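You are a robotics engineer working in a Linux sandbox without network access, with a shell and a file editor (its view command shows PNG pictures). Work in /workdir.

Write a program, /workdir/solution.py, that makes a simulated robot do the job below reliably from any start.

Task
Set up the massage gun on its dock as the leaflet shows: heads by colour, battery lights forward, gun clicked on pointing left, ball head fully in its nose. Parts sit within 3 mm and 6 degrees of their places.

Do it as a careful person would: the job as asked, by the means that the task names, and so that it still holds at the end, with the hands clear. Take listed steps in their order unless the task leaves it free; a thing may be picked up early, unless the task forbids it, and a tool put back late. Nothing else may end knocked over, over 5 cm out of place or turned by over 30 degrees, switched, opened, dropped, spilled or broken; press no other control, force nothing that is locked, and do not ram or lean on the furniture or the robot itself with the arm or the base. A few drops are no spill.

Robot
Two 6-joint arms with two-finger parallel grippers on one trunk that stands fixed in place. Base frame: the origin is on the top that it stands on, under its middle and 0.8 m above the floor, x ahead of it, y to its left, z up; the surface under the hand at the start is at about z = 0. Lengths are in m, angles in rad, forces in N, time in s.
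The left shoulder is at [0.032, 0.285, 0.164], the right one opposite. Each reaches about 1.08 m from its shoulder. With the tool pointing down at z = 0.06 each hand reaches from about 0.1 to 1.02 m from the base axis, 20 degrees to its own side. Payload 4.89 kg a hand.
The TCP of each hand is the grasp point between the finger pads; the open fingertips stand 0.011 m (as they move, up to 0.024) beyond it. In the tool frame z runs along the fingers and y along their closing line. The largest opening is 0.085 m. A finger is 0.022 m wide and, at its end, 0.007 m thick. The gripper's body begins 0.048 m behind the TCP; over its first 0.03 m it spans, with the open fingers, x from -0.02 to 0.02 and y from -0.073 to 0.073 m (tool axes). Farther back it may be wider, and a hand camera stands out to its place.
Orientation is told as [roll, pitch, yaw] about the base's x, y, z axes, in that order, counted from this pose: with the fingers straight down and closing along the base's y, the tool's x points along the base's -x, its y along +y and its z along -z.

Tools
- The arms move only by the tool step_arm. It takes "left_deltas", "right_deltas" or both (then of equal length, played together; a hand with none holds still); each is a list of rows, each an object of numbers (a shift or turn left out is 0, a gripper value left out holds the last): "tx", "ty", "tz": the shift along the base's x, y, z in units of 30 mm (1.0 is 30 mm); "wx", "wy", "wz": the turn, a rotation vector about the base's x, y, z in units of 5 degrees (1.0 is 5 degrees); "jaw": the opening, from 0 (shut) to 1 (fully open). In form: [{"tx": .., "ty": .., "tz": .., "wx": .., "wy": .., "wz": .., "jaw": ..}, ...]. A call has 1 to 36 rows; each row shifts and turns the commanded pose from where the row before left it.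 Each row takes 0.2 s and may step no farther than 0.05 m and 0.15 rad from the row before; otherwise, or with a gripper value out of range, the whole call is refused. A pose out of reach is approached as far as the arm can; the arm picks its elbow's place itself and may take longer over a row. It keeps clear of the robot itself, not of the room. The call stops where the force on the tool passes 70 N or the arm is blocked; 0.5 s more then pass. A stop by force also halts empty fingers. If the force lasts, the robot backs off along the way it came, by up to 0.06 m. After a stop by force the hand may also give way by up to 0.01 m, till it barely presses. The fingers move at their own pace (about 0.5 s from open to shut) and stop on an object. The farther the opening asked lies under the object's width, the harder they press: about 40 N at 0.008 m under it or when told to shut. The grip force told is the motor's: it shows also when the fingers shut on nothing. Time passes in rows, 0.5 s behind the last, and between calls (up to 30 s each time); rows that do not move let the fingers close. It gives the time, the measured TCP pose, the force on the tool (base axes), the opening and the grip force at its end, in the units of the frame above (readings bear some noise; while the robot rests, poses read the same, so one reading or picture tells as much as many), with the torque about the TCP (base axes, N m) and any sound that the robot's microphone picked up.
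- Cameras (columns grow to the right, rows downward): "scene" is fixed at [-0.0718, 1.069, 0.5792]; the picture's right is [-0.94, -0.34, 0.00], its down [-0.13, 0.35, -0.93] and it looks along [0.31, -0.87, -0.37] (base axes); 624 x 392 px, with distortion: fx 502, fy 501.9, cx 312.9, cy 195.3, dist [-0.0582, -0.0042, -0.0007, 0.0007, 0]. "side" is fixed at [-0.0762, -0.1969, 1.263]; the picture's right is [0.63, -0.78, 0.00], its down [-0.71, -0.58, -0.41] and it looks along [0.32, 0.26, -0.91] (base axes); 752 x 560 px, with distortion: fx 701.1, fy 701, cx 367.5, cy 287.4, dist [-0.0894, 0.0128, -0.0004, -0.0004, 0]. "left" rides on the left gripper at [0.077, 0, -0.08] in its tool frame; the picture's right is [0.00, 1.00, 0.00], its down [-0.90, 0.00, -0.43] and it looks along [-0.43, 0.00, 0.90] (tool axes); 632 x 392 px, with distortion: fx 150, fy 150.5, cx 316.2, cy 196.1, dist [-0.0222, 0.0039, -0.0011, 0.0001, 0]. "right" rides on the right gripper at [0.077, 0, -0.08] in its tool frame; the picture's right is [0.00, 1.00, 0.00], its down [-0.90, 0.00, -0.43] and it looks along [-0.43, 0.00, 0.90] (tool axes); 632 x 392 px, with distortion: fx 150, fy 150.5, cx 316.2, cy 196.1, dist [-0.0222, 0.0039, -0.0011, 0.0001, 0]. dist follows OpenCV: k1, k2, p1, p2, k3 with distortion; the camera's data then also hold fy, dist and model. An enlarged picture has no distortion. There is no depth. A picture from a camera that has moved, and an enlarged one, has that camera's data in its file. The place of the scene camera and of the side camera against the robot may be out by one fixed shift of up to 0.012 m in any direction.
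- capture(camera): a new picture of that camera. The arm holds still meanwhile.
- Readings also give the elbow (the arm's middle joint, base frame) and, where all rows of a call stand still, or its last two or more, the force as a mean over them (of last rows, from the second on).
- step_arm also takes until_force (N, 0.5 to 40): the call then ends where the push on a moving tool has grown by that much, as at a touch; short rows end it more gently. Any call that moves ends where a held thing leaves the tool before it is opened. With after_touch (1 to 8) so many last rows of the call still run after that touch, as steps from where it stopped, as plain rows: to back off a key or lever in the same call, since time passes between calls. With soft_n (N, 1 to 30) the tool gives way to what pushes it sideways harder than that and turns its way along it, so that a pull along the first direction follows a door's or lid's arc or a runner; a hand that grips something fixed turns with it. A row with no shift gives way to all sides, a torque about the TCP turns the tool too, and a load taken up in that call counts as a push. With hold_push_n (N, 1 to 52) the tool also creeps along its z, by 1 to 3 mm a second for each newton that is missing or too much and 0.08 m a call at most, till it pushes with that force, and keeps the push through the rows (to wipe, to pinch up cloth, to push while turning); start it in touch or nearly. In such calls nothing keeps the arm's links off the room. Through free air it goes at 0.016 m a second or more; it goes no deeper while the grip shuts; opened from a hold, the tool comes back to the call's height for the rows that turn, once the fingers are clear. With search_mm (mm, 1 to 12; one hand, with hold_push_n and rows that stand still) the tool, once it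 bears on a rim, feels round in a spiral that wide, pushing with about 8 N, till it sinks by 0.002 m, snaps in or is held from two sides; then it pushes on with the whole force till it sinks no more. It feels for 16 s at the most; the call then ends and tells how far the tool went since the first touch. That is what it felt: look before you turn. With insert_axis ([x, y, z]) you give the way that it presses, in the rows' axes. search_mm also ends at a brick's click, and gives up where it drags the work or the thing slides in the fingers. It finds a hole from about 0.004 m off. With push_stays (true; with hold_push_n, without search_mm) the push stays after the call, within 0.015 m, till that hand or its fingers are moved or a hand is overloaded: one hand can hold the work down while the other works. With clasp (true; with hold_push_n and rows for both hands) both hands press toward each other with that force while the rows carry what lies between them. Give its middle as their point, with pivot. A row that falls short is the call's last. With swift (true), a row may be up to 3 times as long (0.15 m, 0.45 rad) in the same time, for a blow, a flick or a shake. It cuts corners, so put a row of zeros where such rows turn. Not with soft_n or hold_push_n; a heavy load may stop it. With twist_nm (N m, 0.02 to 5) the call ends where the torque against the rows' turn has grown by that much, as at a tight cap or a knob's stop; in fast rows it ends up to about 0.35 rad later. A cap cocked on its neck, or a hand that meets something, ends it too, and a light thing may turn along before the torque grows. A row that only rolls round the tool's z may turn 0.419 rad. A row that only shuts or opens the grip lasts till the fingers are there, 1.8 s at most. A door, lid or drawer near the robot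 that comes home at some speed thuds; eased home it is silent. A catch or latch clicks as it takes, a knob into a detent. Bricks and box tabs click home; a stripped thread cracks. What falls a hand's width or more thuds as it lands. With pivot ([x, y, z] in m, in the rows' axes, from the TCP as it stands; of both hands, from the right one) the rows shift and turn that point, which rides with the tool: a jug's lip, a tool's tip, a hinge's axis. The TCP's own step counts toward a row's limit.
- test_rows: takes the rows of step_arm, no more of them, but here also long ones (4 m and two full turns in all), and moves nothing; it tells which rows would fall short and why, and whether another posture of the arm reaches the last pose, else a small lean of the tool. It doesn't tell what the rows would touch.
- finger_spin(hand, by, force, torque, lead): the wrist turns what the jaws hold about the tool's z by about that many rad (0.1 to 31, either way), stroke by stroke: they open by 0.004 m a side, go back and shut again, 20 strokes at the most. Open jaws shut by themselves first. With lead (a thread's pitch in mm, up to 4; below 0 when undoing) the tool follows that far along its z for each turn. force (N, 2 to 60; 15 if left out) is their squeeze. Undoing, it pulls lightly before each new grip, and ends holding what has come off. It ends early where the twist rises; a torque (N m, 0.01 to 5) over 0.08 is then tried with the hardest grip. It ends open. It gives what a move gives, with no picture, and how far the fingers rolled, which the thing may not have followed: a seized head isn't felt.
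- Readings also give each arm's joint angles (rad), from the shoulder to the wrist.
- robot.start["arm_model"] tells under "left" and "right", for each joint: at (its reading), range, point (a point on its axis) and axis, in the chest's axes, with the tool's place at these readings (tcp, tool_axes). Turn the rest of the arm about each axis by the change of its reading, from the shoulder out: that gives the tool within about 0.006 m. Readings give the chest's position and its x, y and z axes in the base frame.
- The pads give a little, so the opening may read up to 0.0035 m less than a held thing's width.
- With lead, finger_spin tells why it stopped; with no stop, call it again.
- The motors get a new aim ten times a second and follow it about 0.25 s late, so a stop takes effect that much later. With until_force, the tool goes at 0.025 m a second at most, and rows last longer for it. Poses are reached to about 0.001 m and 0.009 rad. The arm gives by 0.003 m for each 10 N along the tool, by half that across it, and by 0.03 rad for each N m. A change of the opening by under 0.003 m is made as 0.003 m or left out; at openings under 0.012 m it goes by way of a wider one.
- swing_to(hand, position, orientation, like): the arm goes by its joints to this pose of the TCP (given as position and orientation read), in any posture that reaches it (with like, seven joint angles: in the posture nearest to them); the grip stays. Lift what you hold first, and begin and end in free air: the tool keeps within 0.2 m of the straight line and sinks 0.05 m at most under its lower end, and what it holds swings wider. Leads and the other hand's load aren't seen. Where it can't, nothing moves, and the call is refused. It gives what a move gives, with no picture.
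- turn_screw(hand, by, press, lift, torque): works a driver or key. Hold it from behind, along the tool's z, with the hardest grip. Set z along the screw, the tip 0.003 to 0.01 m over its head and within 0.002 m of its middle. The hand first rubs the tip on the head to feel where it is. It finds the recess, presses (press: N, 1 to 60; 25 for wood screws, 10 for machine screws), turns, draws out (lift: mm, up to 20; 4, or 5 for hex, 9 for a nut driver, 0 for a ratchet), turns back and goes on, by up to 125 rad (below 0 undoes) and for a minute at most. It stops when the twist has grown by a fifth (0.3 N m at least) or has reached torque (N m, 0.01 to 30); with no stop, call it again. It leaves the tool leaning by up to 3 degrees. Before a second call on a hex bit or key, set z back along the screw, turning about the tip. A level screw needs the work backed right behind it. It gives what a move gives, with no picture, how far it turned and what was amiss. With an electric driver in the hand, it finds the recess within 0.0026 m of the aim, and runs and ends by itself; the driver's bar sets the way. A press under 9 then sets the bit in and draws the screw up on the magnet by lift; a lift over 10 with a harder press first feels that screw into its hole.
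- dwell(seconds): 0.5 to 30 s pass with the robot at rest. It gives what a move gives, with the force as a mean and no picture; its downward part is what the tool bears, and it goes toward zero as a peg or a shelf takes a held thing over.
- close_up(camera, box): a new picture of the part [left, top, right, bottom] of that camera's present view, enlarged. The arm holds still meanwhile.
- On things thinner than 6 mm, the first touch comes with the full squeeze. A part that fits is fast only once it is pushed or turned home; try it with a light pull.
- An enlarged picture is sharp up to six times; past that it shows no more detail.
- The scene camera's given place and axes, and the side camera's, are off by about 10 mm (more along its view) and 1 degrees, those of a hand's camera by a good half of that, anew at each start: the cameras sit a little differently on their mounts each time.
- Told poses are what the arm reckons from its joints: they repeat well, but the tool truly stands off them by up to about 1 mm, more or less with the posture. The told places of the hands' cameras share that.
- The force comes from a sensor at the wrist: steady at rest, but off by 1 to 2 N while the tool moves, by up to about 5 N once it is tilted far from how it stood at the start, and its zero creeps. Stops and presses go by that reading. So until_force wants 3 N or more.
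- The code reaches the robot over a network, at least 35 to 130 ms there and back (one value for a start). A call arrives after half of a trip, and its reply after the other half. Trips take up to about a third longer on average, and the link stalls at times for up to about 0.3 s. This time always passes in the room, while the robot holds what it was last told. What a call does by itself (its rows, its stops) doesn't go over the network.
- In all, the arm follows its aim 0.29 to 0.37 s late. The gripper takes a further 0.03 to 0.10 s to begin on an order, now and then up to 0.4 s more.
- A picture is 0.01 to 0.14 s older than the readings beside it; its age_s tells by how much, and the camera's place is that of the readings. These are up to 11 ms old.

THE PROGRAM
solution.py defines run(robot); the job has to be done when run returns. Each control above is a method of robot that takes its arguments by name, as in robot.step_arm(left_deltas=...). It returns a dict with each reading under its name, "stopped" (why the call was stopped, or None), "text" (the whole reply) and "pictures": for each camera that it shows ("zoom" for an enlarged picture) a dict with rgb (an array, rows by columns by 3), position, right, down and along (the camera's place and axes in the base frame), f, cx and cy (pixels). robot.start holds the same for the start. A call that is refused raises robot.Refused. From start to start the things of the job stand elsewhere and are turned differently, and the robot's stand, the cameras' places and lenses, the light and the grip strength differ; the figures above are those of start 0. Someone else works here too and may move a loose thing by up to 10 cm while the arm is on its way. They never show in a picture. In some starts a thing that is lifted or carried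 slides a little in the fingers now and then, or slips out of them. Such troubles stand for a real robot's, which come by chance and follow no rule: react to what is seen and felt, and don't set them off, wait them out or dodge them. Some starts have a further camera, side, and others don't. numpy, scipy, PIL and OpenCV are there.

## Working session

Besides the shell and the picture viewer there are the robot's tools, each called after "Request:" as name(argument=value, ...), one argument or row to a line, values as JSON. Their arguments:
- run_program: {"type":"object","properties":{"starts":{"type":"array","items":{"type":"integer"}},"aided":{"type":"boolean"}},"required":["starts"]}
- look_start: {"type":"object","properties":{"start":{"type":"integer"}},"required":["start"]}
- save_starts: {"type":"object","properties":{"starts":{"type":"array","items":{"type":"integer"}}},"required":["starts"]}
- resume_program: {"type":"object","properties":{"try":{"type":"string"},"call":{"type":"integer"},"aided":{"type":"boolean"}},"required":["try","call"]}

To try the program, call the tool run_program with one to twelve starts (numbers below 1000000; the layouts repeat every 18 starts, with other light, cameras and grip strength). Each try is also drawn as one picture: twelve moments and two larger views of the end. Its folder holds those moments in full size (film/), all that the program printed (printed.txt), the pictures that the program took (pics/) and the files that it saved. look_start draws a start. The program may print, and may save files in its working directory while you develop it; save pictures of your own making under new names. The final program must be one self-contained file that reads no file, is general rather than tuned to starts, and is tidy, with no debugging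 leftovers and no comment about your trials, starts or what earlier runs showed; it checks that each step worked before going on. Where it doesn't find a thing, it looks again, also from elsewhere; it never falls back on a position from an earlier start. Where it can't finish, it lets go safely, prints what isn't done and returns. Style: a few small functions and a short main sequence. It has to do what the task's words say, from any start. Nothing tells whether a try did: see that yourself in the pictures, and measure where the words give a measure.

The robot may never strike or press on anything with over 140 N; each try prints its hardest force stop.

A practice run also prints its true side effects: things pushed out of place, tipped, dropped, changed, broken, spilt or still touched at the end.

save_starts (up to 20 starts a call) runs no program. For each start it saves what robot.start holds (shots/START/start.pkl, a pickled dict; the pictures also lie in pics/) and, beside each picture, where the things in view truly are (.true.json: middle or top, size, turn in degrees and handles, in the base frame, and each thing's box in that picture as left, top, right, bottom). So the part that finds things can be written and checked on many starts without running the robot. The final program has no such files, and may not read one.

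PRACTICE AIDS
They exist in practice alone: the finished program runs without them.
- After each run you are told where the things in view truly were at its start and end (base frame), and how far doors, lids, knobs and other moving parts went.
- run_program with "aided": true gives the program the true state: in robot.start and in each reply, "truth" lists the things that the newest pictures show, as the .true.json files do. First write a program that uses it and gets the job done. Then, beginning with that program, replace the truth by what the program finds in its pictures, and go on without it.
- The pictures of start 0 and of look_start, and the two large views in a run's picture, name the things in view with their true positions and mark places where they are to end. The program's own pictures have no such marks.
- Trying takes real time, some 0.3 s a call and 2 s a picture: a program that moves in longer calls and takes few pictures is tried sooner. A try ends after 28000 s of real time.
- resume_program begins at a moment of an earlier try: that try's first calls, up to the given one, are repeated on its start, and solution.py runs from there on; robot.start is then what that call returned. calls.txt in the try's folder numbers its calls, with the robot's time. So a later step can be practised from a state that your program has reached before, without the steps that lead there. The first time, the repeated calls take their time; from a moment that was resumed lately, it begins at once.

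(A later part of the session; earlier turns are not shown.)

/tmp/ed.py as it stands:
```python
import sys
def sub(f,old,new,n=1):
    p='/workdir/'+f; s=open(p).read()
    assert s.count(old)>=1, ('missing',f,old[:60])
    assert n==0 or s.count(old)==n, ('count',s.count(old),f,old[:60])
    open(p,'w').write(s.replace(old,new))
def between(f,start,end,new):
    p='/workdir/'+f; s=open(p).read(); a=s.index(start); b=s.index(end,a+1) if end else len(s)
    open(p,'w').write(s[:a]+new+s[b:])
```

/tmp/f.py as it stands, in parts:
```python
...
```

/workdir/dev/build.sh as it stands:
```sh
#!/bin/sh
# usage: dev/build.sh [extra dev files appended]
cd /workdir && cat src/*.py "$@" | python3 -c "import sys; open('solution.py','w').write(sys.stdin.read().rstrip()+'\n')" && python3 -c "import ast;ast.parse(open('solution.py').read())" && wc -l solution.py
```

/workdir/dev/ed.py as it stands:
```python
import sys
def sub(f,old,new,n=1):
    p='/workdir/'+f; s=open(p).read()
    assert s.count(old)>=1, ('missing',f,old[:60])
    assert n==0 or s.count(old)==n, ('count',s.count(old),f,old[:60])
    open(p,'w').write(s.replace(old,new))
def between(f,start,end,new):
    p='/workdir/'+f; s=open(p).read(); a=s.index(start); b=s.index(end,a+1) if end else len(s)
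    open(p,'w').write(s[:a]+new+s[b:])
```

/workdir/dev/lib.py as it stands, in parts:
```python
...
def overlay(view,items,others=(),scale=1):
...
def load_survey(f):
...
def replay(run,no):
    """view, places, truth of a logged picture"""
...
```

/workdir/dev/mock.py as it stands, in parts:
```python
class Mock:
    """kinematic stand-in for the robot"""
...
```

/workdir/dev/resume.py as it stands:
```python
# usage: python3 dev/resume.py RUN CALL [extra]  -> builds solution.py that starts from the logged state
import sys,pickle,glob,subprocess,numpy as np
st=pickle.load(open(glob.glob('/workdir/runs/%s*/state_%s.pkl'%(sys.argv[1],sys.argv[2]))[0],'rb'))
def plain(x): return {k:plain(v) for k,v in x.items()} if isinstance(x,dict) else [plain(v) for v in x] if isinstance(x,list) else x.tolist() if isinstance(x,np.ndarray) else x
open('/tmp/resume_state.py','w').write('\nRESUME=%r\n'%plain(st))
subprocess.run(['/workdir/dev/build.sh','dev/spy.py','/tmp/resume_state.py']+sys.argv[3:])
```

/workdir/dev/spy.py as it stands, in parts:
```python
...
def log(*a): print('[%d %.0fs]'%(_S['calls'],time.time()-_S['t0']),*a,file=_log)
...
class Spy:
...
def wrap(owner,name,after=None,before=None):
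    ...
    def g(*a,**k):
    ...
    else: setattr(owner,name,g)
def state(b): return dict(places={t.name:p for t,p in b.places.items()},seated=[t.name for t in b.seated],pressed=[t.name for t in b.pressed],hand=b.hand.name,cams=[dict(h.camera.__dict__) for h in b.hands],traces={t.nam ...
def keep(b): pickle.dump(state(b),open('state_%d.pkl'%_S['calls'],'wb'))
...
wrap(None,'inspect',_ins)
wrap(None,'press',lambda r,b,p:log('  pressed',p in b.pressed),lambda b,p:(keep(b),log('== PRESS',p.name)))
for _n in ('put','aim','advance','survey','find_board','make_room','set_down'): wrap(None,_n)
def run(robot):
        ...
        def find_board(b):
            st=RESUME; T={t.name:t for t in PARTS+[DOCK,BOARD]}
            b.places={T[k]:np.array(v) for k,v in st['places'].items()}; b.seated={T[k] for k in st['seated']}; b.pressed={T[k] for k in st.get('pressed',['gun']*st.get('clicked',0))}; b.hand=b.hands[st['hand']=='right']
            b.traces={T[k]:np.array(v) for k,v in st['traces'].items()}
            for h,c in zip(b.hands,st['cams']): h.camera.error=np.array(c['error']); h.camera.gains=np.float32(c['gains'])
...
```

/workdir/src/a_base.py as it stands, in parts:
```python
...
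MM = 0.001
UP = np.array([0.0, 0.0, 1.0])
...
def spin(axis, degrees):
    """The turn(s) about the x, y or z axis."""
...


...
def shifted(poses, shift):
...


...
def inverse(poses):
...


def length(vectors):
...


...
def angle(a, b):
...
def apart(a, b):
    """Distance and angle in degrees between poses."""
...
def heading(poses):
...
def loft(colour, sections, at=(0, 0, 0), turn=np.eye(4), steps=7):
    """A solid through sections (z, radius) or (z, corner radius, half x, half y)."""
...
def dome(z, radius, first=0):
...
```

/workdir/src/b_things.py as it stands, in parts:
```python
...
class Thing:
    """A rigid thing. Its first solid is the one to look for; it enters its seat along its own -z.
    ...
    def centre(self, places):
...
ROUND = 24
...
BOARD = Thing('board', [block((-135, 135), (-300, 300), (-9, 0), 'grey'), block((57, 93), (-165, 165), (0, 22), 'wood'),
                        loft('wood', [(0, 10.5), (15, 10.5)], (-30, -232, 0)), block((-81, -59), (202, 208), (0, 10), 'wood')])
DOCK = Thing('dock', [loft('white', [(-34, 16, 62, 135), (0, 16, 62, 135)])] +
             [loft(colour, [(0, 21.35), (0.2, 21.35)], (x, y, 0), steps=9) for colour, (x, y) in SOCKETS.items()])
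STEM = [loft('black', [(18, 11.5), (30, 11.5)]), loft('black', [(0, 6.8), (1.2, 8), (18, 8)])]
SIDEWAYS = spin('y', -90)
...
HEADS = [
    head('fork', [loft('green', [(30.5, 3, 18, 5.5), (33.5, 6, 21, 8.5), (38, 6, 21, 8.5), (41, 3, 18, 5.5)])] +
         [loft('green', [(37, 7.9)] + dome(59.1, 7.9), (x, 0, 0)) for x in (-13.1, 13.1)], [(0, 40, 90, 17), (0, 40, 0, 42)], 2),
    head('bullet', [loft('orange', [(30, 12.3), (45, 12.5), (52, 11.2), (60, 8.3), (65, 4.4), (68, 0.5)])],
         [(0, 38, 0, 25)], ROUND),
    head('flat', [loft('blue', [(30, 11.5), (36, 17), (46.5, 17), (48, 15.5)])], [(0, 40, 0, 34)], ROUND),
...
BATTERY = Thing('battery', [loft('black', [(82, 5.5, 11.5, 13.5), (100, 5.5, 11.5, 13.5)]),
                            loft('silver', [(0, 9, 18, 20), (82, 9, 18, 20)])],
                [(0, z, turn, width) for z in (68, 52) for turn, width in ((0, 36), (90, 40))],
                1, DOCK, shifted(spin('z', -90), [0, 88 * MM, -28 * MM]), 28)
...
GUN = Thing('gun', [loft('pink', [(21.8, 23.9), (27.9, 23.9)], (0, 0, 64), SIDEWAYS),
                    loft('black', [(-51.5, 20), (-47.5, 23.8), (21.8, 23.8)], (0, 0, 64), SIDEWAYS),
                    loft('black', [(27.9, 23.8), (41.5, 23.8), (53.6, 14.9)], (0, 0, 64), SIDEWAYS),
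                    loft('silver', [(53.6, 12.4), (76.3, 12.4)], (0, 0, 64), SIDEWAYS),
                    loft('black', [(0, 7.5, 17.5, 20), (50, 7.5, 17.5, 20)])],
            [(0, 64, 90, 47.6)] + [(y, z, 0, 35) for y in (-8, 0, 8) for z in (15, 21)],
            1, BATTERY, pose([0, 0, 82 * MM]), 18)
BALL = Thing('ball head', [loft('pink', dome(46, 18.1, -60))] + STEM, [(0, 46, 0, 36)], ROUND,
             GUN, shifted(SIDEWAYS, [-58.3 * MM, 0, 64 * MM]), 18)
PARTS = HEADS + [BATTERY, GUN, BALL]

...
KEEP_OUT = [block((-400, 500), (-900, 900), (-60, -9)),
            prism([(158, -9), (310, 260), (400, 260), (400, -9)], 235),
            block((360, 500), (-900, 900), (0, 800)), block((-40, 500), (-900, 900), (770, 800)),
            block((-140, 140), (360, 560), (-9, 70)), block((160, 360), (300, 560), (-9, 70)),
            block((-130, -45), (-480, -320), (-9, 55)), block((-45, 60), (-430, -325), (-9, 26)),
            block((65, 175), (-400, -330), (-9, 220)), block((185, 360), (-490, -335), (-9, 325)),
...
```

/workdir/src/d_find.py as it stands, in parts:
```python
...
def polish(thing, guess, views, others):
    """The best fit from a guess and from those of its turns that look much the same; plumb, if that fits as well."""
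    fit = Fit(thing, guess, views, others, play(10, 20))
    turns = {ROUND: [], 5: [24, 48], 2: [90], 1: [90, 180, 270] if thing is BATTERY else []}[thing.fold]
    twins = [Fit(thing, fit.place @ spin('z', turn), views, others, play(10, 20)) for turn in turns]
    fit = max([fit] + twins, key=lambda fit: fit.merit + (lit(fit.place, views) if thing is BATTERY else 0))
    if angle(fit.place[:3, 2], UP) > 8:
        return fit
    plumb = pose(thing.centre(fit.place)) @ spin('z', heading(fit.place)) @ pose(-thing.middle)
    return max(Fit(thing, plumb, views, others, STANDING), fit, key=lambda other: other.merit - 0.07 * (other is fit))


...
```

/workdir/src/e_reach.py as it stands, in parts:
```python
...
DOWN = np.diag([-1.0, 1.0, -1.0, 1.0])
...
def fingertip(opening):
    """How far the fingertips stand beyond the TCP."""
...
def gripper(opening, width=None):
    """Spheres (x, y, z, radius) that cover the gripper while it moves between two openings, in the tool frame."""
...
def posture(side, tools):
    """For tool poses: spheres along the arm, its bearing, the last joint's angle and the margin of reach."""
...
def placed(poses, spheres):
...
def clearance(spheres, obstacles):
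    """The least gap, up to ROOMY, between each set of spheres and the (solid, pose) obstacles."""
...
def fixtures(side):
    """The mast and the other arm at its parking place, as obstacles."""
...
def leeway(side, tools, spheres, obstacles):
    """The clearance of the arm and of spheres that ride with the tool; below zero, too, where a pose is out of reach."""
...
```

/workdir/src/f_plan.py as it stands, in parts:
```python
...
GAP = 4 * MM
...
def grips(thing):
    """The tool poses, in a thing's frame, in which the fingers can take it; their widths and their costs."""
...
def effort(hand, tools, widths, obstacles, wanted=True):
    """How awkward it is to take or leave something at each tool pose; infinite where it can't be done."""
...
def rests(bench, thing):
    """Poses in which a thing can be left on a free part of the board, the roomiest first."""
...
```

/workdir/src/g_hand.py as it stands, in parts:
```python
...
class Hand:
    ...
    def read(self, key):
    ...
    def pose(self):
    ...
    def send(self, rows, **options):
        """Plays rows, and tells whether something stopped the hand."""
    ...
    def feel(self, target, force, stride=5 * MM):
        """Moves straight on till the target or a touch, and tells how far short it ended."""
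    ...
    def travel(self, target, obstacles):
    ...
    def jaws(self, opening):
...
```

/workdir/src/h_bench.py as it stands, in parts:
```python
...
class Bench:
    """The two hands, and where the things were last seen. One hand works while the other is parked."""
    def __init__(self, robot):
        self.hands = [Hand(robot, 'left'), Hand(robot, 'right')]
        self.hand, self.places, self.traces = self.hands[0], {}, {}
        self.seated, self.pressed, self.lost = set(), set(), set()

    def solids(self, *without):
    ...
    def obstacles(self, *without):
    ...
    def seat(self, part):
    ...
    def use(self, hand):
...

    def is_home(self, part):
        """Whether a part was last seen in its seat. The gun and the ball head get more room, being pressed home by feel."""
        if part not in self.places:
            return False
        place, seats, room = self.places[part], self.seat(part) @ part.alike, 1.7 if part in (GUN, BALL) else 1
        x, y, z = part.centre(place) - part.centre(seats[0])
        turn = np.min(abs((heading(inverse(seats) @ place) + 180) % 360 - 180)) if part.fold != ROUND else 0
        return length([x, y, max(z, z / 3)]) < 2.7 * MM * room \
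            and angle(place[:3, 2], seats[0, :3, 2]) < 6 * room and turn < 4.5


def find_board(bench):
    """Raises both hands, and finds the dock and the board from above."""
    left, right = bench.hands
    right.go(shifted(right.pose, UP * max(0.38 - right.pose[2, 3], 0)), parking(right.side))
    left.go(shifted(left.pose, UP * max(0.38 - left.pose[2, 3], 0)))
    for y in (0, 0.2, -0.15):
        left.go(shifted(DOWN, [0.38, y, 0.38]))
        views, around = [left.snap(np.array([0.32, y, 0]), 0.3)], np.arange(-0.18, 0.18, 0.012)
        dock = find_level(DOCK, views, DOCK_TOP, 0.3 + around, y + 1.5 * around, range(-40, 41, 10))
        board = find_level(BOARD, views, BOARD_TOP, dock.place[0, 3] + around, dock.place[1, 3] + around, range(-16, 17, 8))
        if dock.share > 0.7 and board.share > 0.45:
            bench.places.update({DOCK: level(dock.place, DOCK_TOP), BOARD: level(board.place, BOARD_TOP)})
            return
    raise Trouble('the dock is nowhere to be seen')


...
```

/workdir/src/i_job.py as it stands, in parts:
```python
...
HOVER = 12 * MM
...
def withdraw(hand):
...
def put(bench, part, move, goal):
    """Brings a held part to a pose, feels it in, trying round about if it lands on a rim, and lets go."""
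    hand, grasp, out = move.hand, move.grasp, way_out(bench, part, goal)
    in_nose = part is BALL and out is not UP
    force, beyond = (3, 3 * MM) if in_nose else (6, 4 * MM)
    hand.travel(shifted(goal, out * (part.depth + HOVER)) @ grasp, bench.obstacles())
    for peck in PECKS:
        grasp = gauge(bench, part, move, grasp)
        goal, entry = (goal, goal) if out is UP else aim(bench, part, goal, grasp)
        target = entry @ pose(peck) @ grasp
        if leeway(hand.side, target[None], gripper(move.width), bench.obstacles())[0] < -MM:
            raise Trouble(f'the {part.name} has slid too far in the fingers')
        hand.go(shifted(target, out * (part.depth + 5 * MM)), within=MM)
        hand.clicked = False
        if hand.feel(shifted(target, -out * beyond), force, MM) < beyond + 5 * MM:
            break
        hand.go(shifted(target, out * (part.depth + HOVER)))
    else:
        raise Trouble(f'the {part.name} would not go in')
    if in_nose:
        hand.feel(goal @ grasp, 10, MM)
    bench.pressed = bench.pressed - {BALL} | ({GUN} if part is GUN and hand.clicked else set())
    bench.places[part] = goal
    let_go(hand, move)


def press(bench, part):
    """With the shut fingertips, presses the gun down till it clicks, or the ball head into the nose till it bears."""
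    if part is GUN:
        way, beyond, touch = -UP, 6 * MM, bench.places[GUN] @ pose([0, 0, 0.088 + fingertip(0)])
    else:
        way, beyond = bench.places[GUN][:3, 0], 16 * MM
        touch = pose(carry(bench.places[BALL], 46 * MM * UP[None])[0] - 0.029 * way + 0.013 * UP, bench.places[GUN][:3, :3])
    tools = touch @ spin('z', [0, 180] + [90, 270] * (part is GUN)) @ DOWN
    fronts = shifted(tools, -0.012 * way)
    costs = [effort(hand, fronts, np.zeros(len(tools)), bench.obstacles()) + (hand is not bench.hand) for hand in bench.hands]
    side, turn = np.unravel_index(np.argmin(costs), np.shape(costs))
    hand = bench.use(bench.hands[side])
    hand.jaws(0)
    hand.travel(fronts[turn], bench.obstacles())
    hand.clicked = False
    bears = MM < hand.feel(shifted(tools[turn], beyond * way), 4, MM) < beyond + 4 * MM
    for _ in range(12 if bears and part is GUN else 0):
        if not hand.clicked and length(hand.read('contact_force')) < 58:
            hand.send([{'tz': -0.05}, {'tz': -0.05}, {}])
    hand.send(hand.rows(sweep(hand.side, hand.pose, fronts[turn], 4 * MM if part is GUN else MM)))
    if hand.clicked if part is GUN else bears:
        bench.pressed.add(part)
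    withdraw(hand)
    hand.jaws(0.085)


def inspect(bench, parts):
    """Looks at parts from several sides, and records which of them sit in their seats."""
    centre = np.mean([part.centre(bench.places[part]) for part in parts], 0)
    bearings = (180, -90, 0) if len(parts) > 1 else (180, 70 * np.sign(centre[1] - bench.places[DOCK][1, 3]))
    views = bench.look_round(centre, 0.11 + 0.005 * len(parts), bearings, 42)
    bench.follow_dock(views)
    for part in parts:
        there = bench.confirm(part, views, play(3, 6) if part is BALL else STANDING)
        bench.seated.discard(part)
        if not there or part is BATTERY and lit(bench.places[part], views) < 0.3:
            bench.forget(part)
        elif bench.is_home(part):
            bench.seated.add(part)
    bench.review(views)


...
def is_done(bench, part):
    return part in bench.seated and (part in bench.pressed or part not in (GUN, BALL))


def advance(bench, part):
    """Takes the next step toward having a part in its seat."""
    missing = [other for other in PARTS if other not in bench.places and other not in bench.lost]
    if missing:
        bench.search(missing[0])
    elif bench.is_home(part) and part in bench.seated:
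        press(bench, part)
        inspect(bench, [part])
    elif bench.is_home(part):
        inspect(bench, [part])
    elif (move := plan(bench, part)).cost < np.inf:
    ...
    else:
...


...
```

Request:
resume_program(
  try="017_start4",
  call=228,
  aided=true,
)

```text
start 4: the program ran to its end; ended at 769 s after 126 calls; force stops 0; side effects: none; picture: runs/019_start4/film.png
truly, at the start (base frame, m): flat massage head middle [0.395, -0.028, 0.037], turned -90.0 degrees; bullet massage head middle [0.395, 0.138, 0.047], turned -90.0 degrees; fork massage head middle [0.395, -0.138, 0.047], turned -90.0 degrees; wedge massage head middle [0.395, 0.082, 0.046], turned -90.0 degrees; cushion massage head middle [0.395, -0.083, 0.041], turned -90.0 degrees; spiked massage head middle [0.395, 0.027, 0.041], turned -90.0 degrees; battery pack middle [0.448, 0.267, 0.059], turned -1.0 degrees; ball massage head middle [0.25, 0.231, 0.029], turned -90.0 degrees; massage gun middle [0.278, -0.232, 0.053], turned 0.0 degrees; mat spray trigger middle [0.41, -0.369, 0.18], turned to -0.0 degrees (shut 0.0, open 20.0); foam roller middle [0.58, -0.41, 0.165], turned 0.0 degrees; mat spray middle [0.44, -0.365, 0.112], turned 8.0 degrees; massage gun leaflet middle [0.568, 0.0, 0.133], turned -90.0 degrees; sponge middle [0.325, -0.375, 0.016]; add key middle [0.231, -0.355, 0.059], slid to -0.0 (shut 0.0, open 0.002); start key middle [0.231, -0.395, 0.059], slid to -0.0 (shut 0.0, open 0.002)
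truly, at the end (base frame, m): flat massage head middle [0.294, 0.012, 0.049], turned -99.0 degrees; bullet massage head middle [0.294, -0.045, 0.059], turned -88.0 degrees; fork massage head middle [0.295, -0.102, 0.059], turned -90.0 degrees; wedge massage head middle [0.236, 0.012, 0.058], turned -90.0 degrees; cushion massage head middle [0.236, -0.046, 0.053], turned -77.0 degrees; spiked massage head middle [0.236, -0.102, 0.053], turned -91.0 degrees; battery pack middle [0.265, 0.088, 0.065], turned -90.0 degrees; ball massage head middle [0.264, 0.179, 0.159], turned 18.0 degrees; massage gun middle [0.265, 0.1, 0.141], turned -90.0 degrees; charging dock middle [0.265, 0.0, 0.026], turned -90.0 degrees; massage gun work board middle [0.32, 0.0, 0.016], turned -90.0 degrees; foam roller middle [0.58, -0.41, 0.165], turned 0.0 degrees; mat spray trigger middle [0.41, -0.369, 0.18], turned to -0.0 degrees (shut 0.0, open 20.0); massage ball middle [0.532, -0.622, 0.038], turned 0.0 degrees; yoga block middle [0.315, 0.435, 0.038], turned -9.0 degrees; massage ball middle [0.532, -0.558, 0.038], turned 0.0 degrees
truly, parts that move: mat spray trigger turns from 0 (shut) to 20 (open) degrees: -0 at the start, -0 to -0 on the way, -0 at the end; add key slides from 0 (shut) to 2 (open) mm: -0 at the start, -0 to -0 on the way, -0 at the end; start key slides from 0 (shut) to 2 (open) mm: -0 at the start, -0 to -0 on the way, -0 at the end; middle bench drawer slides from 0 (shut) to 360 (open) mm: 0 at the start, 0 to 0 on the way, 0 at the end
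```

```bash
cd /workdir; grep -E "MEASURE|TROUBLE|Error|pressed|inspected" runs/019_start4/log.txt | cut -c1-190
```

```text
[23 98s]   inspected ball head seated [0.4, 0.9, -2.6] tilt 5.8 yaw -1.8 | true [0.266, 0.179, 0.159] 157.0 96 [-0.5, 0.4, 1.0]
[25 105s] MEASURE put [25] tilt 95.64 gun 90.22 out 1.06 96 157.0 [0.134, 0.184] [0.266, 0.179, 0.159]
[31 145s]   pressed True
[33 151s] MEASURE pressed [33] tilt 95.63 gun 89.88 out 1.09 96 157.0 [0.134, 0.183] [0.265, 0.179, 0.159]
[45 197s] MEASURE roll0 [45] tilt 95.09 gun 89.81 out 0.99 95 154.0 [0.136, 0.183] [0.265, 0.179, 0.159]
[57 248s] MEASURE roll1 [57] tilt 94.39 gun 89.60 out 1.19 94 148.0 [0.137, 0.182] [0.264, 0.179, 0.159]
[69 305s] MEASURE roll2 [69] tilt 93.80 gun 89.53 out 1.08 94 123.0 [0.139, 0.18] [0.265, 0.179, 0.159]
[81 353s] MEASURE roll3 [81] tilt 94.02 gun 89.86 out 1.04 94 64.0 [0.139, 0.18] [0.265, 0.179, 0.159]
[93 390s] MEASURE roll4 [93] tilt 94.51 gun 90.22 out 0.76 94 36.0 [0.137, 0.181] [0.265, 0.179, 0.159]
[105 436s] MEASURE roll5 [105] tilt 95.70 gun 90.02 out 1.15 96 22.0 [0.134, 0.184] [0.266, 0.179, 0.159]
[118 474s] MEASURE roll6 [118] tilt 95.79 gun 89.89 out 1.99 96 19.0 [0.133, 0.184] [0.265, 0.18, 0.159]
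[124 514s]   pressed True
[126 521s] MEASURE pressed [126] tilt 95.58 gun 89.40 out 1.39 96 18.0 [0.133, 0.184] [0.264, 0.179, 0.159]
```

```bash
cd /workdir
cat > /tmp/a.py <<'E'
import json,glob
for n in range(18):
    T={}
    for f in glob.glob('/workdir/shots/%d/pics/*.true.json'%n):
        J=json.load(open(f)); 
        for t in (J if isinstance(J,list) else J.get('things',J.get('truth',[]))): T[t['name']]=t
    b=T.get('ball massage head',{}); g=T.get('massage gun',{}); ba=T.get('battery pack',{})
    print(n,'ball',b.get('centre'),b.get('yaw'),b.get('tilt'),b.get('foot_top_z'),'| gun',g.get('centre'),g.get('yaw'),g.get('tilt'),'| bat',ba.get('centre'),ba.get('yaw'),ba.get('tilt'),'|',[(k[:2],int(T[k+' massage head']['yaw'])) for k in ('bullet','flat','cushion','spiked','fork','wedge') if k+' massage head' in T and T[k+' massage head']['yaw']!=-90])
E
python3 /tmp/a.py
```

```text
0 ball [0.25, 0.281, 0.029] -90.0 90 [0.011, 0.047] | gun [0.278, -0.182, 0.053] 0.0 0 | bat [0.34, 0.255, 0.059] 38.0 0 | []
1 ball [0.25, 0.281, 0.029] -90.0 90 [0.011, 0.047] | gun [0.278, -0.182, 0.053] 0.0 0 | bat [0.362, 0.258, 0.059] 59.0 0 | [('bu', -46), ('fo', 75), ('we', 117)]
2 ball [0.25, 0.181, 0.029] -90.0 90 [0.011, 0.047] | gun [0.319, -0.31, 0.032] 13.0 86 | bat [0.313, 0.245, 0.059] -107.0 0 | [('bu', 87), ('fl', -92)]
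3 ball [0.25, 0.131, 0.029] -90.0 90 [0.011, 0.047] | gun [0.278, -0.332, 0.053] 0.0 0 | bat [0.395, 0.149, 0.059] -166.0 0 | [('bu', 108), ('sp', -96), ('we', 87)]
4 ball [0.25, 0.231, 0.029] -90.0 90 [0.011, 0.047] | gun [0.278, -0.232, 0.053] 0.0 0 | bat [0.448, 0.267, 0.059] -1.0 0 | []
5 ball [0.25, 0.131, 0.029] -90.0 90 [0.011, 0.047] | gun [0.328, -0.36, 0.032] 13.0 86 | bat [0.331, 0.128, 0.059] 151.0 0 | [('bu', -118), ('we', -103)]
6 ball [0.25, 0.081, 0.029] -90.0 90 [0.011, 0.047] | gun [0.278, -0.382, 0.053] 0.0 0 | bat [0.452, 0.116, 0.059] -33.0 0 | [('bu', 45), ('cu', -160), ('fo', 154), ('we', 6)]
7 ball [0.25, 0.181, 0.029] -90.0 90 [0.011, 0.047] | gun [0.278, -0.282, 0.053] 0.0 0 | bat [0.303, 0.233, 0.059] -4.0 0 | []
8 ball [0.25, 0.181, 0.029] -90.0 90 [0.011, 0.047] | gun [0.337, -0.304, 0.032] 133.0 86 | bat [0.308, 0.221, 0.059] 57.0 0 | [('bu', -4)]
9 ball [0.25, 0.181, 0.029] -90.0 90 [0.011, 0.047] | gun [0.352, -0.307, 0.032] -128.0 86 | bat [0.343, 0.275, 0.053] -100.0 23 | [('bu', -159), ('cu', 8), ('we', -5)]
10 ball [0.25, 0.281, 0.029] -90.0 90 [0.011, 0.047] | gun [0.278, -0.182, 0.053] 0.0 0 | bat [0.315, 0.243, 0.059] -32.0 0 | [('bu', 136)]
11 ball [0.25, 0.181, 0.029] -90.0 90 [0.011, 0.047] | gun [0.251, -0.274, 0.032] 176.0 86 | bat [0.425, 0.198, 0.059] 114.0 0 | [('bu', -114)]
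12 ball [0.25, 0.081, 0.029] -90.0 90 [0.011, 0.047] | gun [0.257, -0.369, 0.032] -177.0 86 | bat [0.452, 0.105, 0.059] 99.0 0 | [('fo', -109)]
13 ball [0.25, 0.231, 0.029] -90.0 90 [0.011, 0.047] | gun [0.349, -0.238, 0.032] -121.0 86 | bat [0.314, 0.179, 0.059] -125.0 0 | [('bu', 105), ('sp', 107)]
14 ball [0.25, 0.281, 0.029] -90.0 90 [0.011, 0.047] | gun [0.278, -0.182, 0.053] 0.0 0 | bat [0.316, 0.257, 0.059] 121.0 0 | [('bu', 172)]
15 ball [0.25, 0.181, 0.029] -94.0 90 [0.011, 0.047] | gun [0.278, -0.282, 0.053] 0.0 0 | bat [0.402, 0.211, 0.059] -18.0 0 | [('bu', -75), ('cu', -8), ('we', -12)]
16 ball [0.25, 0.231, 0.029] -90.0 90 [0.011, 0.047] | gun [0.355, -0.246, 0.032] 11.0 86 | bat [0.38, 0.269, 0.059] 24.0 0 | [('we', -73)]
17 ball [0.25, 0.181, 0.029] -90.0 90 [0.011, 0.047] | gun [0.249, -0.319, 0.032] 118.0 86 | bat [0.4, 0.209, 0.059] -179.0 0 | [('bu', -104), ('we', 67)]
```

```bash
cd /workdir; cat > /tmp/e.py <<'E'
exec(open('/workdir/dev/ed.py').read())
sub('src/b_things.py',"""BALL = Thing('ball head', [loft('pink', dome(46, 18.1, -60))] + STEM, [(0, 46, 0, 36)], ROUND,
             GUN, shifted(SIDEWAYS, [-58.3 * MM, 0, 64 * MM]), 18)
""","""BALL = Thing('ball head', [loft('pink', dome(46, 18.1, -60))] + STEM, [(0, 46, turn, 36) for turn in range(45, 136, 15)],
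             ROUND, GUN, shifted(SIDEWAYS, [-58.3 * MM, 0, 64 * MM]), 18)
BALL.alike = BALL.alike[:1]  # It hangs straightest in the nose when it stays the same way up.
""")
between('src/d_find.py',"    if angle(fit.place[:3, 2], UP) > 8:","    plumb = pose(","""    if angle(fit.place[:3, 2], UP) > 8:
        if thing.fold == ROUND:
            fit.place = fit.place @ spin('z', np.degrees(np.arctan2(fit.place[2, 1], fit.place[2, 0])))
        return fit
""")
sub('src/h_bench.py','self.seated, self.pressed, self.lost = set(), set(), set()','self.seated, self.lost, self.clicked = set(), set(), False')
between('src/h_bench.py','    def is_home(','def find_board(','''    def is_home(self, part):
        """Whether a part was last seen in its seat, into which it can't sink. The gun stands proud till it has clicked."""
        if part not in self.places:
            return False
        place, seats = self.places[part], self.seat(part) @ part.alike
        x, y, z = part.centre(place) - part.centre(seats[0])
        turn = np.min(abs((heading(inverse(seats) @ place) + 180) % 360 - 180)) if part.fold != ROUND else 0
        return length([x, y, max(z, z / 3)]) < (4.5 if part is GUN else 2.7) * MM \\
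            and angle(place[:3, 2], seats[0, :3, 2]) < 6.6 and turn < 4.5


''')
sub('src/i_job.py','''        hand.feel(goal @ grasp, 10, MM)
    bench.pressed = bench.pressed - {BALL} | ({GUN} if part is GUN and hand.clicked else set())
''','''        hand.feel(shifted(goal, -out * MM) @ grasp, 10, MM)
    bench.clicked |= part is GUN and hand.clicked
''')
between('src/i_job.py','def press(','def inspect(','''def press_gun(bench):
    """Presses the gun onto the battery with the shut fingertips till it clicks."""
    tools = bench.places[GUN] @ pose([0, 0, 0.088 + fingertip(0)]) @ spin('z', [0, 90, 180, 270]) @ DOWN
    costs = [effort(hand, tools, np.zeros(4), bench.obstacles(GUN)) + (hand is not bench.hand) for hand in bench.hands]
    side, turn = np.unravel_index(np.argmin(costs), (2, 4))
    hand, tool = bench.use(bench.hands[side]), tools[turn]
    hand.jaws(0)
    hand.travel(shifted(tool, HOVER * UP), bench.obstacles())
    hand.clicked = False
    hand.feel(shifted(tool, -6 * MM * UP), 4, MM)
    for _ in range(12 if apart(hand.pose, tool)[0] < 4 * MM else 0):
        if not hand.clicked and length(hand.read('contact_force')) < 58:
            hand.send([{'tz': -0.05}, {'tz': -0.05}, {}])
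    hand.send([{'tz': 0.3}] * 3)
    bench.clicked = hand.clicked
    withdraw(hand)
    hand.jaws(0.085)


''')
sub('src/i_job.py',"return part in bench.seated and (part in bench.pressed or part not in (GUN, BALL))","return part in bench.seated and (part is not GUN or bench.clicked)")
sub('src/i_job.py','''    elif bench.is_home(part) and part in bench.seated:
        press(bench, part)
        inspect(bench, [part])
''','''    elif part is GUN and GUN in bench.seated:
        press_gun(bench)
        inspect(bench, [GUN])
''')
sub('dev/spy.py',"pressed=[t.name for t in b.pressed],","clicked=b.clicked,")
sub('dev/spy.py',"b.pressed={T[k] for k in st.get('pressed',['gun']*st.get('clicked',0))};","b.clicked=st['clicked'];")
sub('dev/spy.py',"wrap(None,'press',lambda r,b,p:log('  pressed',p in b.pressed),lambda b,p:(keep(b),log('== PRESS',p.name)))","wrap(None,'press_gun',lambda r,b:log('  pressed, clicked',b.clicked),lambda b:(keep(b),log('== PRESS')))")
E
python3 /tmp/e.py; dev/build.sh dev/spy.py; cat /tmp/p.py | head -30
```

```text
1316 solution.py
exec(open('/workdir/dev/lib.py').read()); exec(open('/workdir/dev/mock.py').read())
for th in PARTS: t=time.time(); print(th.name,len(grips(th)[0]),len(bulk(th)),round(time.time()-t,1),end='; ')
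print()
for f in sorted(glob.glob('/workdir/runs/%s*/found.pkl'%sys.argv[1])):
    D,V,dock,board=load_survey(f.replace('found','survey')); F=pickle.load(open(f,'rb')); print(f[14:26])
    b=Bench(Mock(0)); b.places={BOARD:board,DOCK:dock,**{t:F[t.name] for t in PARTS}}
    for th in PARTS:
        for k in range(3):
            t=time.time(); m=plan(b,th)
            if m.hand is None: print('  ',th.name,'NO PLAN'); break
            A,B=m.start@m.grasp,m.goal@m.grasp; seat=apart(m.goal,b.seat(th))[0]<1e-6
            g=[leeway(m.hand.side,T[None],gripper(m.width+2*GAP,m.width),b.obstacles(th))[0]*1000 for T in(A,B)]
            print('  %-13s %-5s cost %.1f w %.0f lean %.0f/%.0f gap %.1f/%.1f'%(th.name,m.hand.name,m.cost,m.width*1000,angle(A[:3,2],-UP),angle(B[:3,2],-UP),*g),'tip',(carry(m.grasp,fingertip(m.width)*UP[None])[0]*1000).round().astype(int),'cam',B[:3,0].round(1),'' if seat else 'REST %s'%th.centre(m.goal).round(2),'%.1fs'%(time.time()-t))
            b.places[th]=m.goal; b.hand=m.hand
            if seat: break
        b.places[th]=b.seat(th)
```

```bash
cd /workdir; sed -i "s/^    b=Bench(Mock(0)); /    F['ball head']=F['ball head']@spin('z',np.degrees(np.arctan2(F['ball head'][2,1],F['ball head'][2,0]))); b=Bench(Mock(0)); /" /tmp/p.py; cp /tmp/p.py dev/tplan.py; cp /tmp/f.py dev/tfind.py; python3 dev/tplan.py 016 | grep -E "start|ball|gun|NO" | cut -c1-170
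```

```text
fork head 202 145 0.1; bullet head 192 120 0.0; flat head 192 163 0.0; spiked head 576 230 0.1; cushion head 192 201 0.0; wedge head 384 133 0.0; battery 604 139 0.1; gun
016_start188
  gun           right cost 11.3 w 35 lean 25/60 gap 6.9/9.8 tip [ 0  5 19] cam [ 0.5  0.  -0.9]  0.2s
  ball head     left  cost 3.4 w 36 lean 0/0 gap 11.7/16.5 tip [-8  0 46] cam [-0.  1. -0.]  0.3s
016_start189
  gun           left  cost 15.8 w 35 lean 9/15 gap 6.3/16.2 tip [ 0 -6 17] cam [ 0.5  0.8 -0.3] REST [0.34 0.19 0.03] 1.0s
  gun           left  cost 9.1 w 35 lean 30/60 gap 20.7/8.7 tip [ 0  1 17] cam [ 0.5  0.  -0.9]  0.2s
  ball head     left  cost 2.5 w 36 lean 0/0 gap 11.2/16.5 tip [-8  0 46] cam [-0.  1. -0.]  0.2s
016_start191
  gun           right cost 9.2 w 35 lean 25/60 gap 10.6/8.7 tip [ 0  1 17] cam [ 0.5 -0.  -0.9]  0.2s
  ball head     left  cost 3.5 w 36 lean 1/0 gap 11.9/16.5 tip [-8  0 46] cam [0. 1. 0.]  0.2s
016_start192
  gun           left  cost inf w 48 lean 85/0 gap -82.2/25.0 tip [ 0  0 61] cam [-0.  1.  0.]  1.3s
  ball head     left  cost 2.3 w 36 lean 0/0 gap 11.8/16.5 tip [-8  0 46] cam [-0.  1.  0.]  0.3s
016_start193
  gun           right cost 10.0 w 35 lean 25/60 gap 8.4/8.7 tip [ 0  1 17] cam [ 0.5 -0.  -0.9]  0.2s
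  ball head     left  cost 6.9 w 36 lean 15/15 gap 10.2/16.5 tip [-3 -1 46] cam [0. 1. 0.]  0.3s
016_start196
  gun           left  cost 10.3 w 35 lean 4/0 gap 13.4/17.7 tip [ 0 -6 21] cam [-0.9 -0.5 -0. ] REST [0.39 0.24 0.03] 1.9s
  gun           right cost 9.3 w 35 lean 30/60 gap 18.7/8.7 tip [ 0  1 17] cam [ 0.5  0.  -0.9]  0.3s
  ball head     left  cost 6.4 w 36 lean 21/21 gap 8.3/17.3 tip [-3 -1 45] cam [ 0.1 -1.   0.3]  0.3s
016_start197
  gun           right cost 9.3 w 35 lean 25/60 gap 9.4/8.7 tip [ 0  1 17] cam [ 0.5 -0.  -0.9]  0.2s
  ball head     left  cost 3.5 w 36 lean 0/0 gap 11.9/16.5 tip [-8  0 46] cam [0. 1. 0.]  0.3s
```

```bash
cd /workdir; cat > /tmp/a.py <<'E'
exec(open('/workdir/dev/lib.py').read()); exec(open('/workdir/dev/mock.py').read())
f='/workdir/runs/016_start192/found.pkl'
D,V,dock,board=load_survey(f.replace('found','survey')); F=pickle.load(open(f,'rb'))
b=Bench(Mock(0)); b.places={BOARD:board,DOCK:dock,**{t:b_ for t,b_ in ((t,F[t.name]) for t in PARTS)}}
for t in HEADS+[BATTERY]: b.places[t]=b.seat(t)
G=b.places[GUN]; print(G.round(3),board[:3,3])
g,w,c=grips(GUN); T=G@g; lean=angle(T[:,:3,2],-UP); ob=b.obstacles(GUN); names=[t.name+str(i) for t,p in b.places.items() if t is not GUN for i,s in enumerate(t.solids)]+['keep%d'%i for i in range(len(KEEP_OUT))]
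for h in b.hands:
    e=effort(h,T,w,ob); print(h.name,np.isfinite(e).sum(),np.sort(e)[:5])
    for i in np.where(lean<64)[0][::23]:
        sp=placed(T[i][None],gripper(w[i]+2*GAP,w[i])); gaps=[clearance(sp,[o])[0] for o in ob]
        if h.side<0: print(' w',w[i],'lean %.0f'%lean[i],'margin %.3f'%posture(h.side,T[i][None])[3][0],names[int(np.argmin(gaps))],round(min(gaps)*1000,1),'lee',leeway(h.side,T[i][None],gripper(w[i]+2*GAP,w[i]),ob).round(4))
print(len(rests(b,GUN)))
near=sorted(V,key=lambda v:length(v.target-GUN.centre(G)))[:4]
cv2.imwrite('view/a.png',np.vstack([np.hstack([overlay(v,[(GUN.solids,G),(BOARD.solids[1:],board)]) for v in near[k:k+2]]) for k in (0,2)]))
E
python3 /tmp/a.py
```

```text
[[-0.998 -0.001 -0.061  0.247]
 [-0.061 -0.086  0.994 -0.414]
 [-0.006  0.996  0.086  0.028]
 [ 0.     0.     0.     1.   ]] [ 0.3188 -0.1498  0.009 ]
left 0 [inf inf inf inf inf]
right 0 [inf inf inf inf inf]
 w 0.035 lean 50 margin 0.002 keep6 -47.2 lee [-0.0472]
 w 0.035 lean 20 margin -0.041 board0 -7.6 lee [-0.0233]
 w 0.035 lean 35 margin -0.007 keep6 -14.7 lee [-0.0054]
 w 0.035 lean 5 margin -0.059 board0 -8.2 lee [-0.0296]
 w 0.035 lean 20 margin -0.028 board2 0.5 lee [-0.0141]
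 w 0.035 lean 25 margin -0.051 board2 2.5 lee [-0.0254]
 w 0.035 lean 5 margin -0.035 board2 4.1 lee [-0.0175]
 w 0.035 lean 50 margin 0.017 keep6 -12.4 lee [-0.0184]
 w 0.035 lean 5 margin -0.038 board2 5.3 lee [-0.0191]
 w 0.035 lean 50 margin 0.028 keep6 -0.9 lee [-0.0157]
 w 0.035 lean 5 margin -0.038 board2 4.0 lee [-0.0189]
68
```

View /workdir/view/a.png

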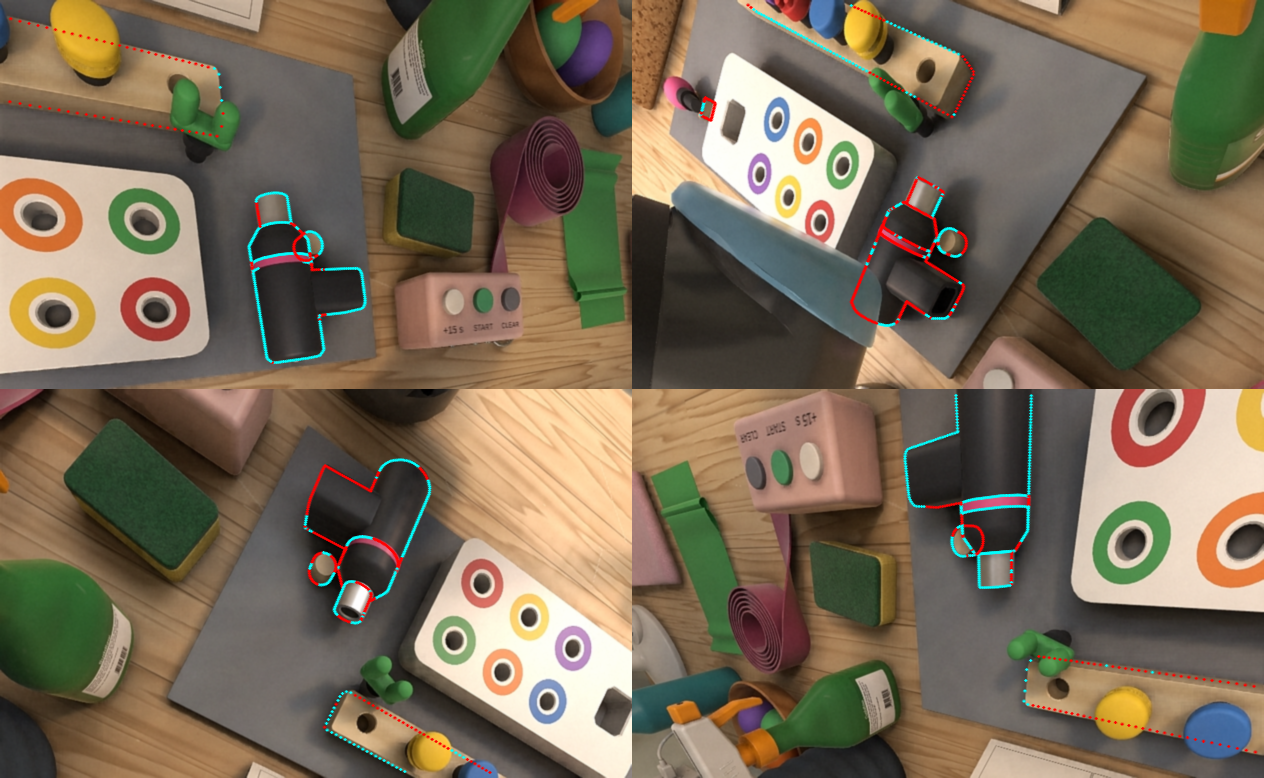

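```bash
cd /workdir; cat > /tmp/a.py <<'E'
exec(open('/workdir/dev/lib.py').read()); exec(open('/workdir/dev/mock.py').read())
f='/workdir/runs/016_start192/found.pkl'
D,V,dock,board=load_survey(f.replace('found','survey')); F=pickle.load(open(f,'rb'))
b=Bench(Mock(0)); b.places={BOARD:board,DOCK:dock,**{t:b_ for t,b_ in ((t,F[t.name]) for t in PARTS)}}
for t in HEADS+[BATTERY]: b.places[t]=b.seat(t)
G=b.places[GUN]
g,w,c=grips(GUN); T=G@g; lean=angle(T[:,:3,2],-UP)*np.sign(T[:,1,2]); ob=b.obstacles(GUN); names=[t.name+str(i) for t,p in b.places.items() if t is not GUN for i,s in enumerate(t.solids)]+['keep%d'%i for i in range(len(KEEP_OUT))]
for h in b.hands:
  for L in np.unique(lean.round()):
   if abs(L)<64:
    for flip in (1,-1):
      I=np.where((lean.round()==L)&(np.sign(T[:,1,0])==flip)&(w<0.04))[0]
      if not len(I): continue
      sp=placed(T[I],gripper(0.035+2*GAP,0.035)); gaps=np.array([clearance(sp,[o]) for o in ob]); i=gaps.min(0).argmax(); k=I[i]
      arm,bear,roll,m=posture(h.side,T[k][None]); al=np.concatenate([arm,sp[i][None]],1)
      fx=[clearance(al,[o])[0] for o in fixtures(h.side)]
      up=(length(al[:,12::2,None,:3]-arm[:,None,:5,:3])-al[:,12::2,None,3]).min()-0.085
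      print(h.name,L,'cam',flip,'grip gap',names[gaps[:,i].argmin()],round(gaps[:,i].min()*1000,1),'arm',round(clearance(arm,ob)[0]*1000),'margin %.0f upper %.0f roll %.1f'%(m[0]*1000,up*1000,roll[0]),'fix',(np.array(fx)*1000).round())
E
python3 /tmp/a.py; cat dev/probe.py; tail -30 runs/014_start4/printed.txt | cut -c1-200
```

```text
left -40.0 cam 1 grip gap spiked head5 -26.0 arm 9 margin 229 upper 257 roll -0.3 fix [-10. -52.  25.  25.]
left -40.0 cam -1 grip gap board2 6.0 arm 9 margin 26 upper 257 roll 2.8 fix [-10. -52.  25.  25.]
left -25.0 cam 1 grip gap board2 7.5 arm 25 margin 187 upper 257 roll -0.3 fix [-22. -60.  25.  25.]
left -25.0 cam -1 grip gap board2 7.5 arm 25 margin 30 upper 257 roll 2.8 fix [-22. -60.  25.  25.]
left -10.0 cam 1 grip gap board2 9.3 arm 25 margin 123 upper 257 roll -0.3 fix [-27. -74.  25.  25.]
left -10.0 cam -1 grip gap board2 9.3 arm 25 margin 29 upper 257 roll 2.8 fix [-27. -74.  25.  25.]
left 5.0 cam 1 grip gap board2 10.1 arm 25 margin 52 upper 257 roll -0.3 fix [-28. -89.  25.  25.]
left 5.0 cam -1 grip gap board2 10.1 arm 25 margin 26 upper 257 roll 2.8 fix [-28. -89.  25.  25.]
left 20.0 cam 1 grip gap board2 10.0 arm 25 margin -26 upper 278 roll -0.3 fix [-36. -45.  25.  25.]
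left 20.0 cam -1 grip gap board2 10.0 arm 25 margin -26 upper 278 roll 2.9 fix [-36. -45.  25.  25.]
left 35.0 cam 1 grip gap board2 9.9 arm 25 margin -95 upper 312 roll -0.2 fix [-44. -11.  25.  25.]
left 35.0 cam -1 grip gap keep6 1.3 arm 25 margin -90 upper 342 roll 2.9 fix [-43.   7.  25.  25.]
left 50.0 cam 1 grip gap keep6 -0.9 arm 0 margin -153 upper 340 roll -0.2 fix [-50.   1.  25.  25.]
left 50.0 cam -1 grip gap keep6 -35.7 arm 0 margin -153 upper 364 roll 3.0 fix [-50.   1.  25.  25.]
right -40.0 cam 1 grip gap spiked head5 -26.0 arm 25 margin -20 upper 12 roll 1.8 fix [25. 25. 25. 25.]
right -40.0 cam -1 grip gap board2 6.0 arm 25 margin -20 upper 12 roll -1.3 fix [25. 25. 25. 25.]
right -25.0 cam 1 grip gap board2 7.5 arm 25 margin -36 upper -1 roll 1.5 fix [25. 25. 25. 25.]
right -25.0 cam -1 grip gap board2 7.5 arm 25 margin -36 upper -1 roll -1.6 fix [25. 25. 25. 25.]
right -10.0 cam 1 grip gap board2 9.3 arm 25 margin -40 upper -5 roll 1.1 fix [25. 25. 25. 25.]
right -10.0 cam -1 grip gap board2 9.3 arm 25 margin -40 upper -5 roll -2.0 fix [25. 25. 25. 25.]
right 5.0 cam 1 grip gap board2 10.1 arm 25 margin -31 upper -30 roll 0.7 fix [-35.  25.  25.  25.]
right 5.0 cam -1 grip gap board2 10.1 arm 25 margin -31 upper -6 roll -2.4 fix [-35.  25.  25.  25.]
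right 20.0 cam 1 grip gap board2 10.0 arm 25 margin -10 upper -48 roll 0.4 fix [-27.  25.  25.  25.]
right 20.0 cam -1 grip gap board2 10.0 arm 25 margin -10 upper -16 roll -2.7 fix [-27.  25.  25.  25.]
right 35.0 cam 1 grip gap board2 9.9 arm 25 margin 8 upper -45 roll 0.3 fix [25. 25. 25. 25.]
right 35.0 cam -1 grip gap keep6 1.3 arm 25 margin 6 upper -13 roll -2.9 fix [25. 25. 25. 25.]
right 50.0 cam 1 grip gap keep6 -0.9 arm 16 margin 28 upper -31 roll 0.2 fix [25. 25. 25. 25.]
right 50.0 cam -1 grip gap keep6 -35.7 arm 16 margin 3 upper 2 roll -3.0 fix [25. 25. 25. 25.]
import pickle,time
def run(robot):
    hands={n:Hand(robot,n) for n in('left','right')}
    L,R=hands['left'],hands['right']
    R.park()
    L.go(shifted(L.pose,UP*(0.38-L.pose[2,3])),shifted(DOWN,[0.38,0.1,0.3]))
    rng=np.random.default_rng(1); out=[]; t0=time.time()
    while len(out)<900 and time.time()-t0<400:
        b=rng.uniform(0,2*np.pi); t=np.radians(rng.uniform(0,65))
        T=shifted(upright(t*np.array([np.cos(b),np.sin(b),0]),rng.uniform(-180,180)),rng.uniform([0.12,-0.5,0.04],[0.5,0.45,0.35]))
        sp,be,ro,w=posture(1,T)
        if abs(ro)>2.9: continue
        W=T[:3,3]-0.242*T[:3,2]
        if length(W[:2]-SHOULDER[:2])>0.35 and W[0]>0.25 and W[1]>-0.3 and rng.random()<0.85: continue
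        if W[0]<-0.02: continue
        way=sweep(1,L.pose,T); way=way[np.unique(np.linspace(0,len(way)-1,6).astype(int))]
        r=robot.test_rows(left_deltas=L.rows(way))
        out.append((way,r['text']))
    pickle.dump((L.pose,out),open('probe.pkl','wb')); print(len(out),time.time()-t0)
900 172.47475457191467
```

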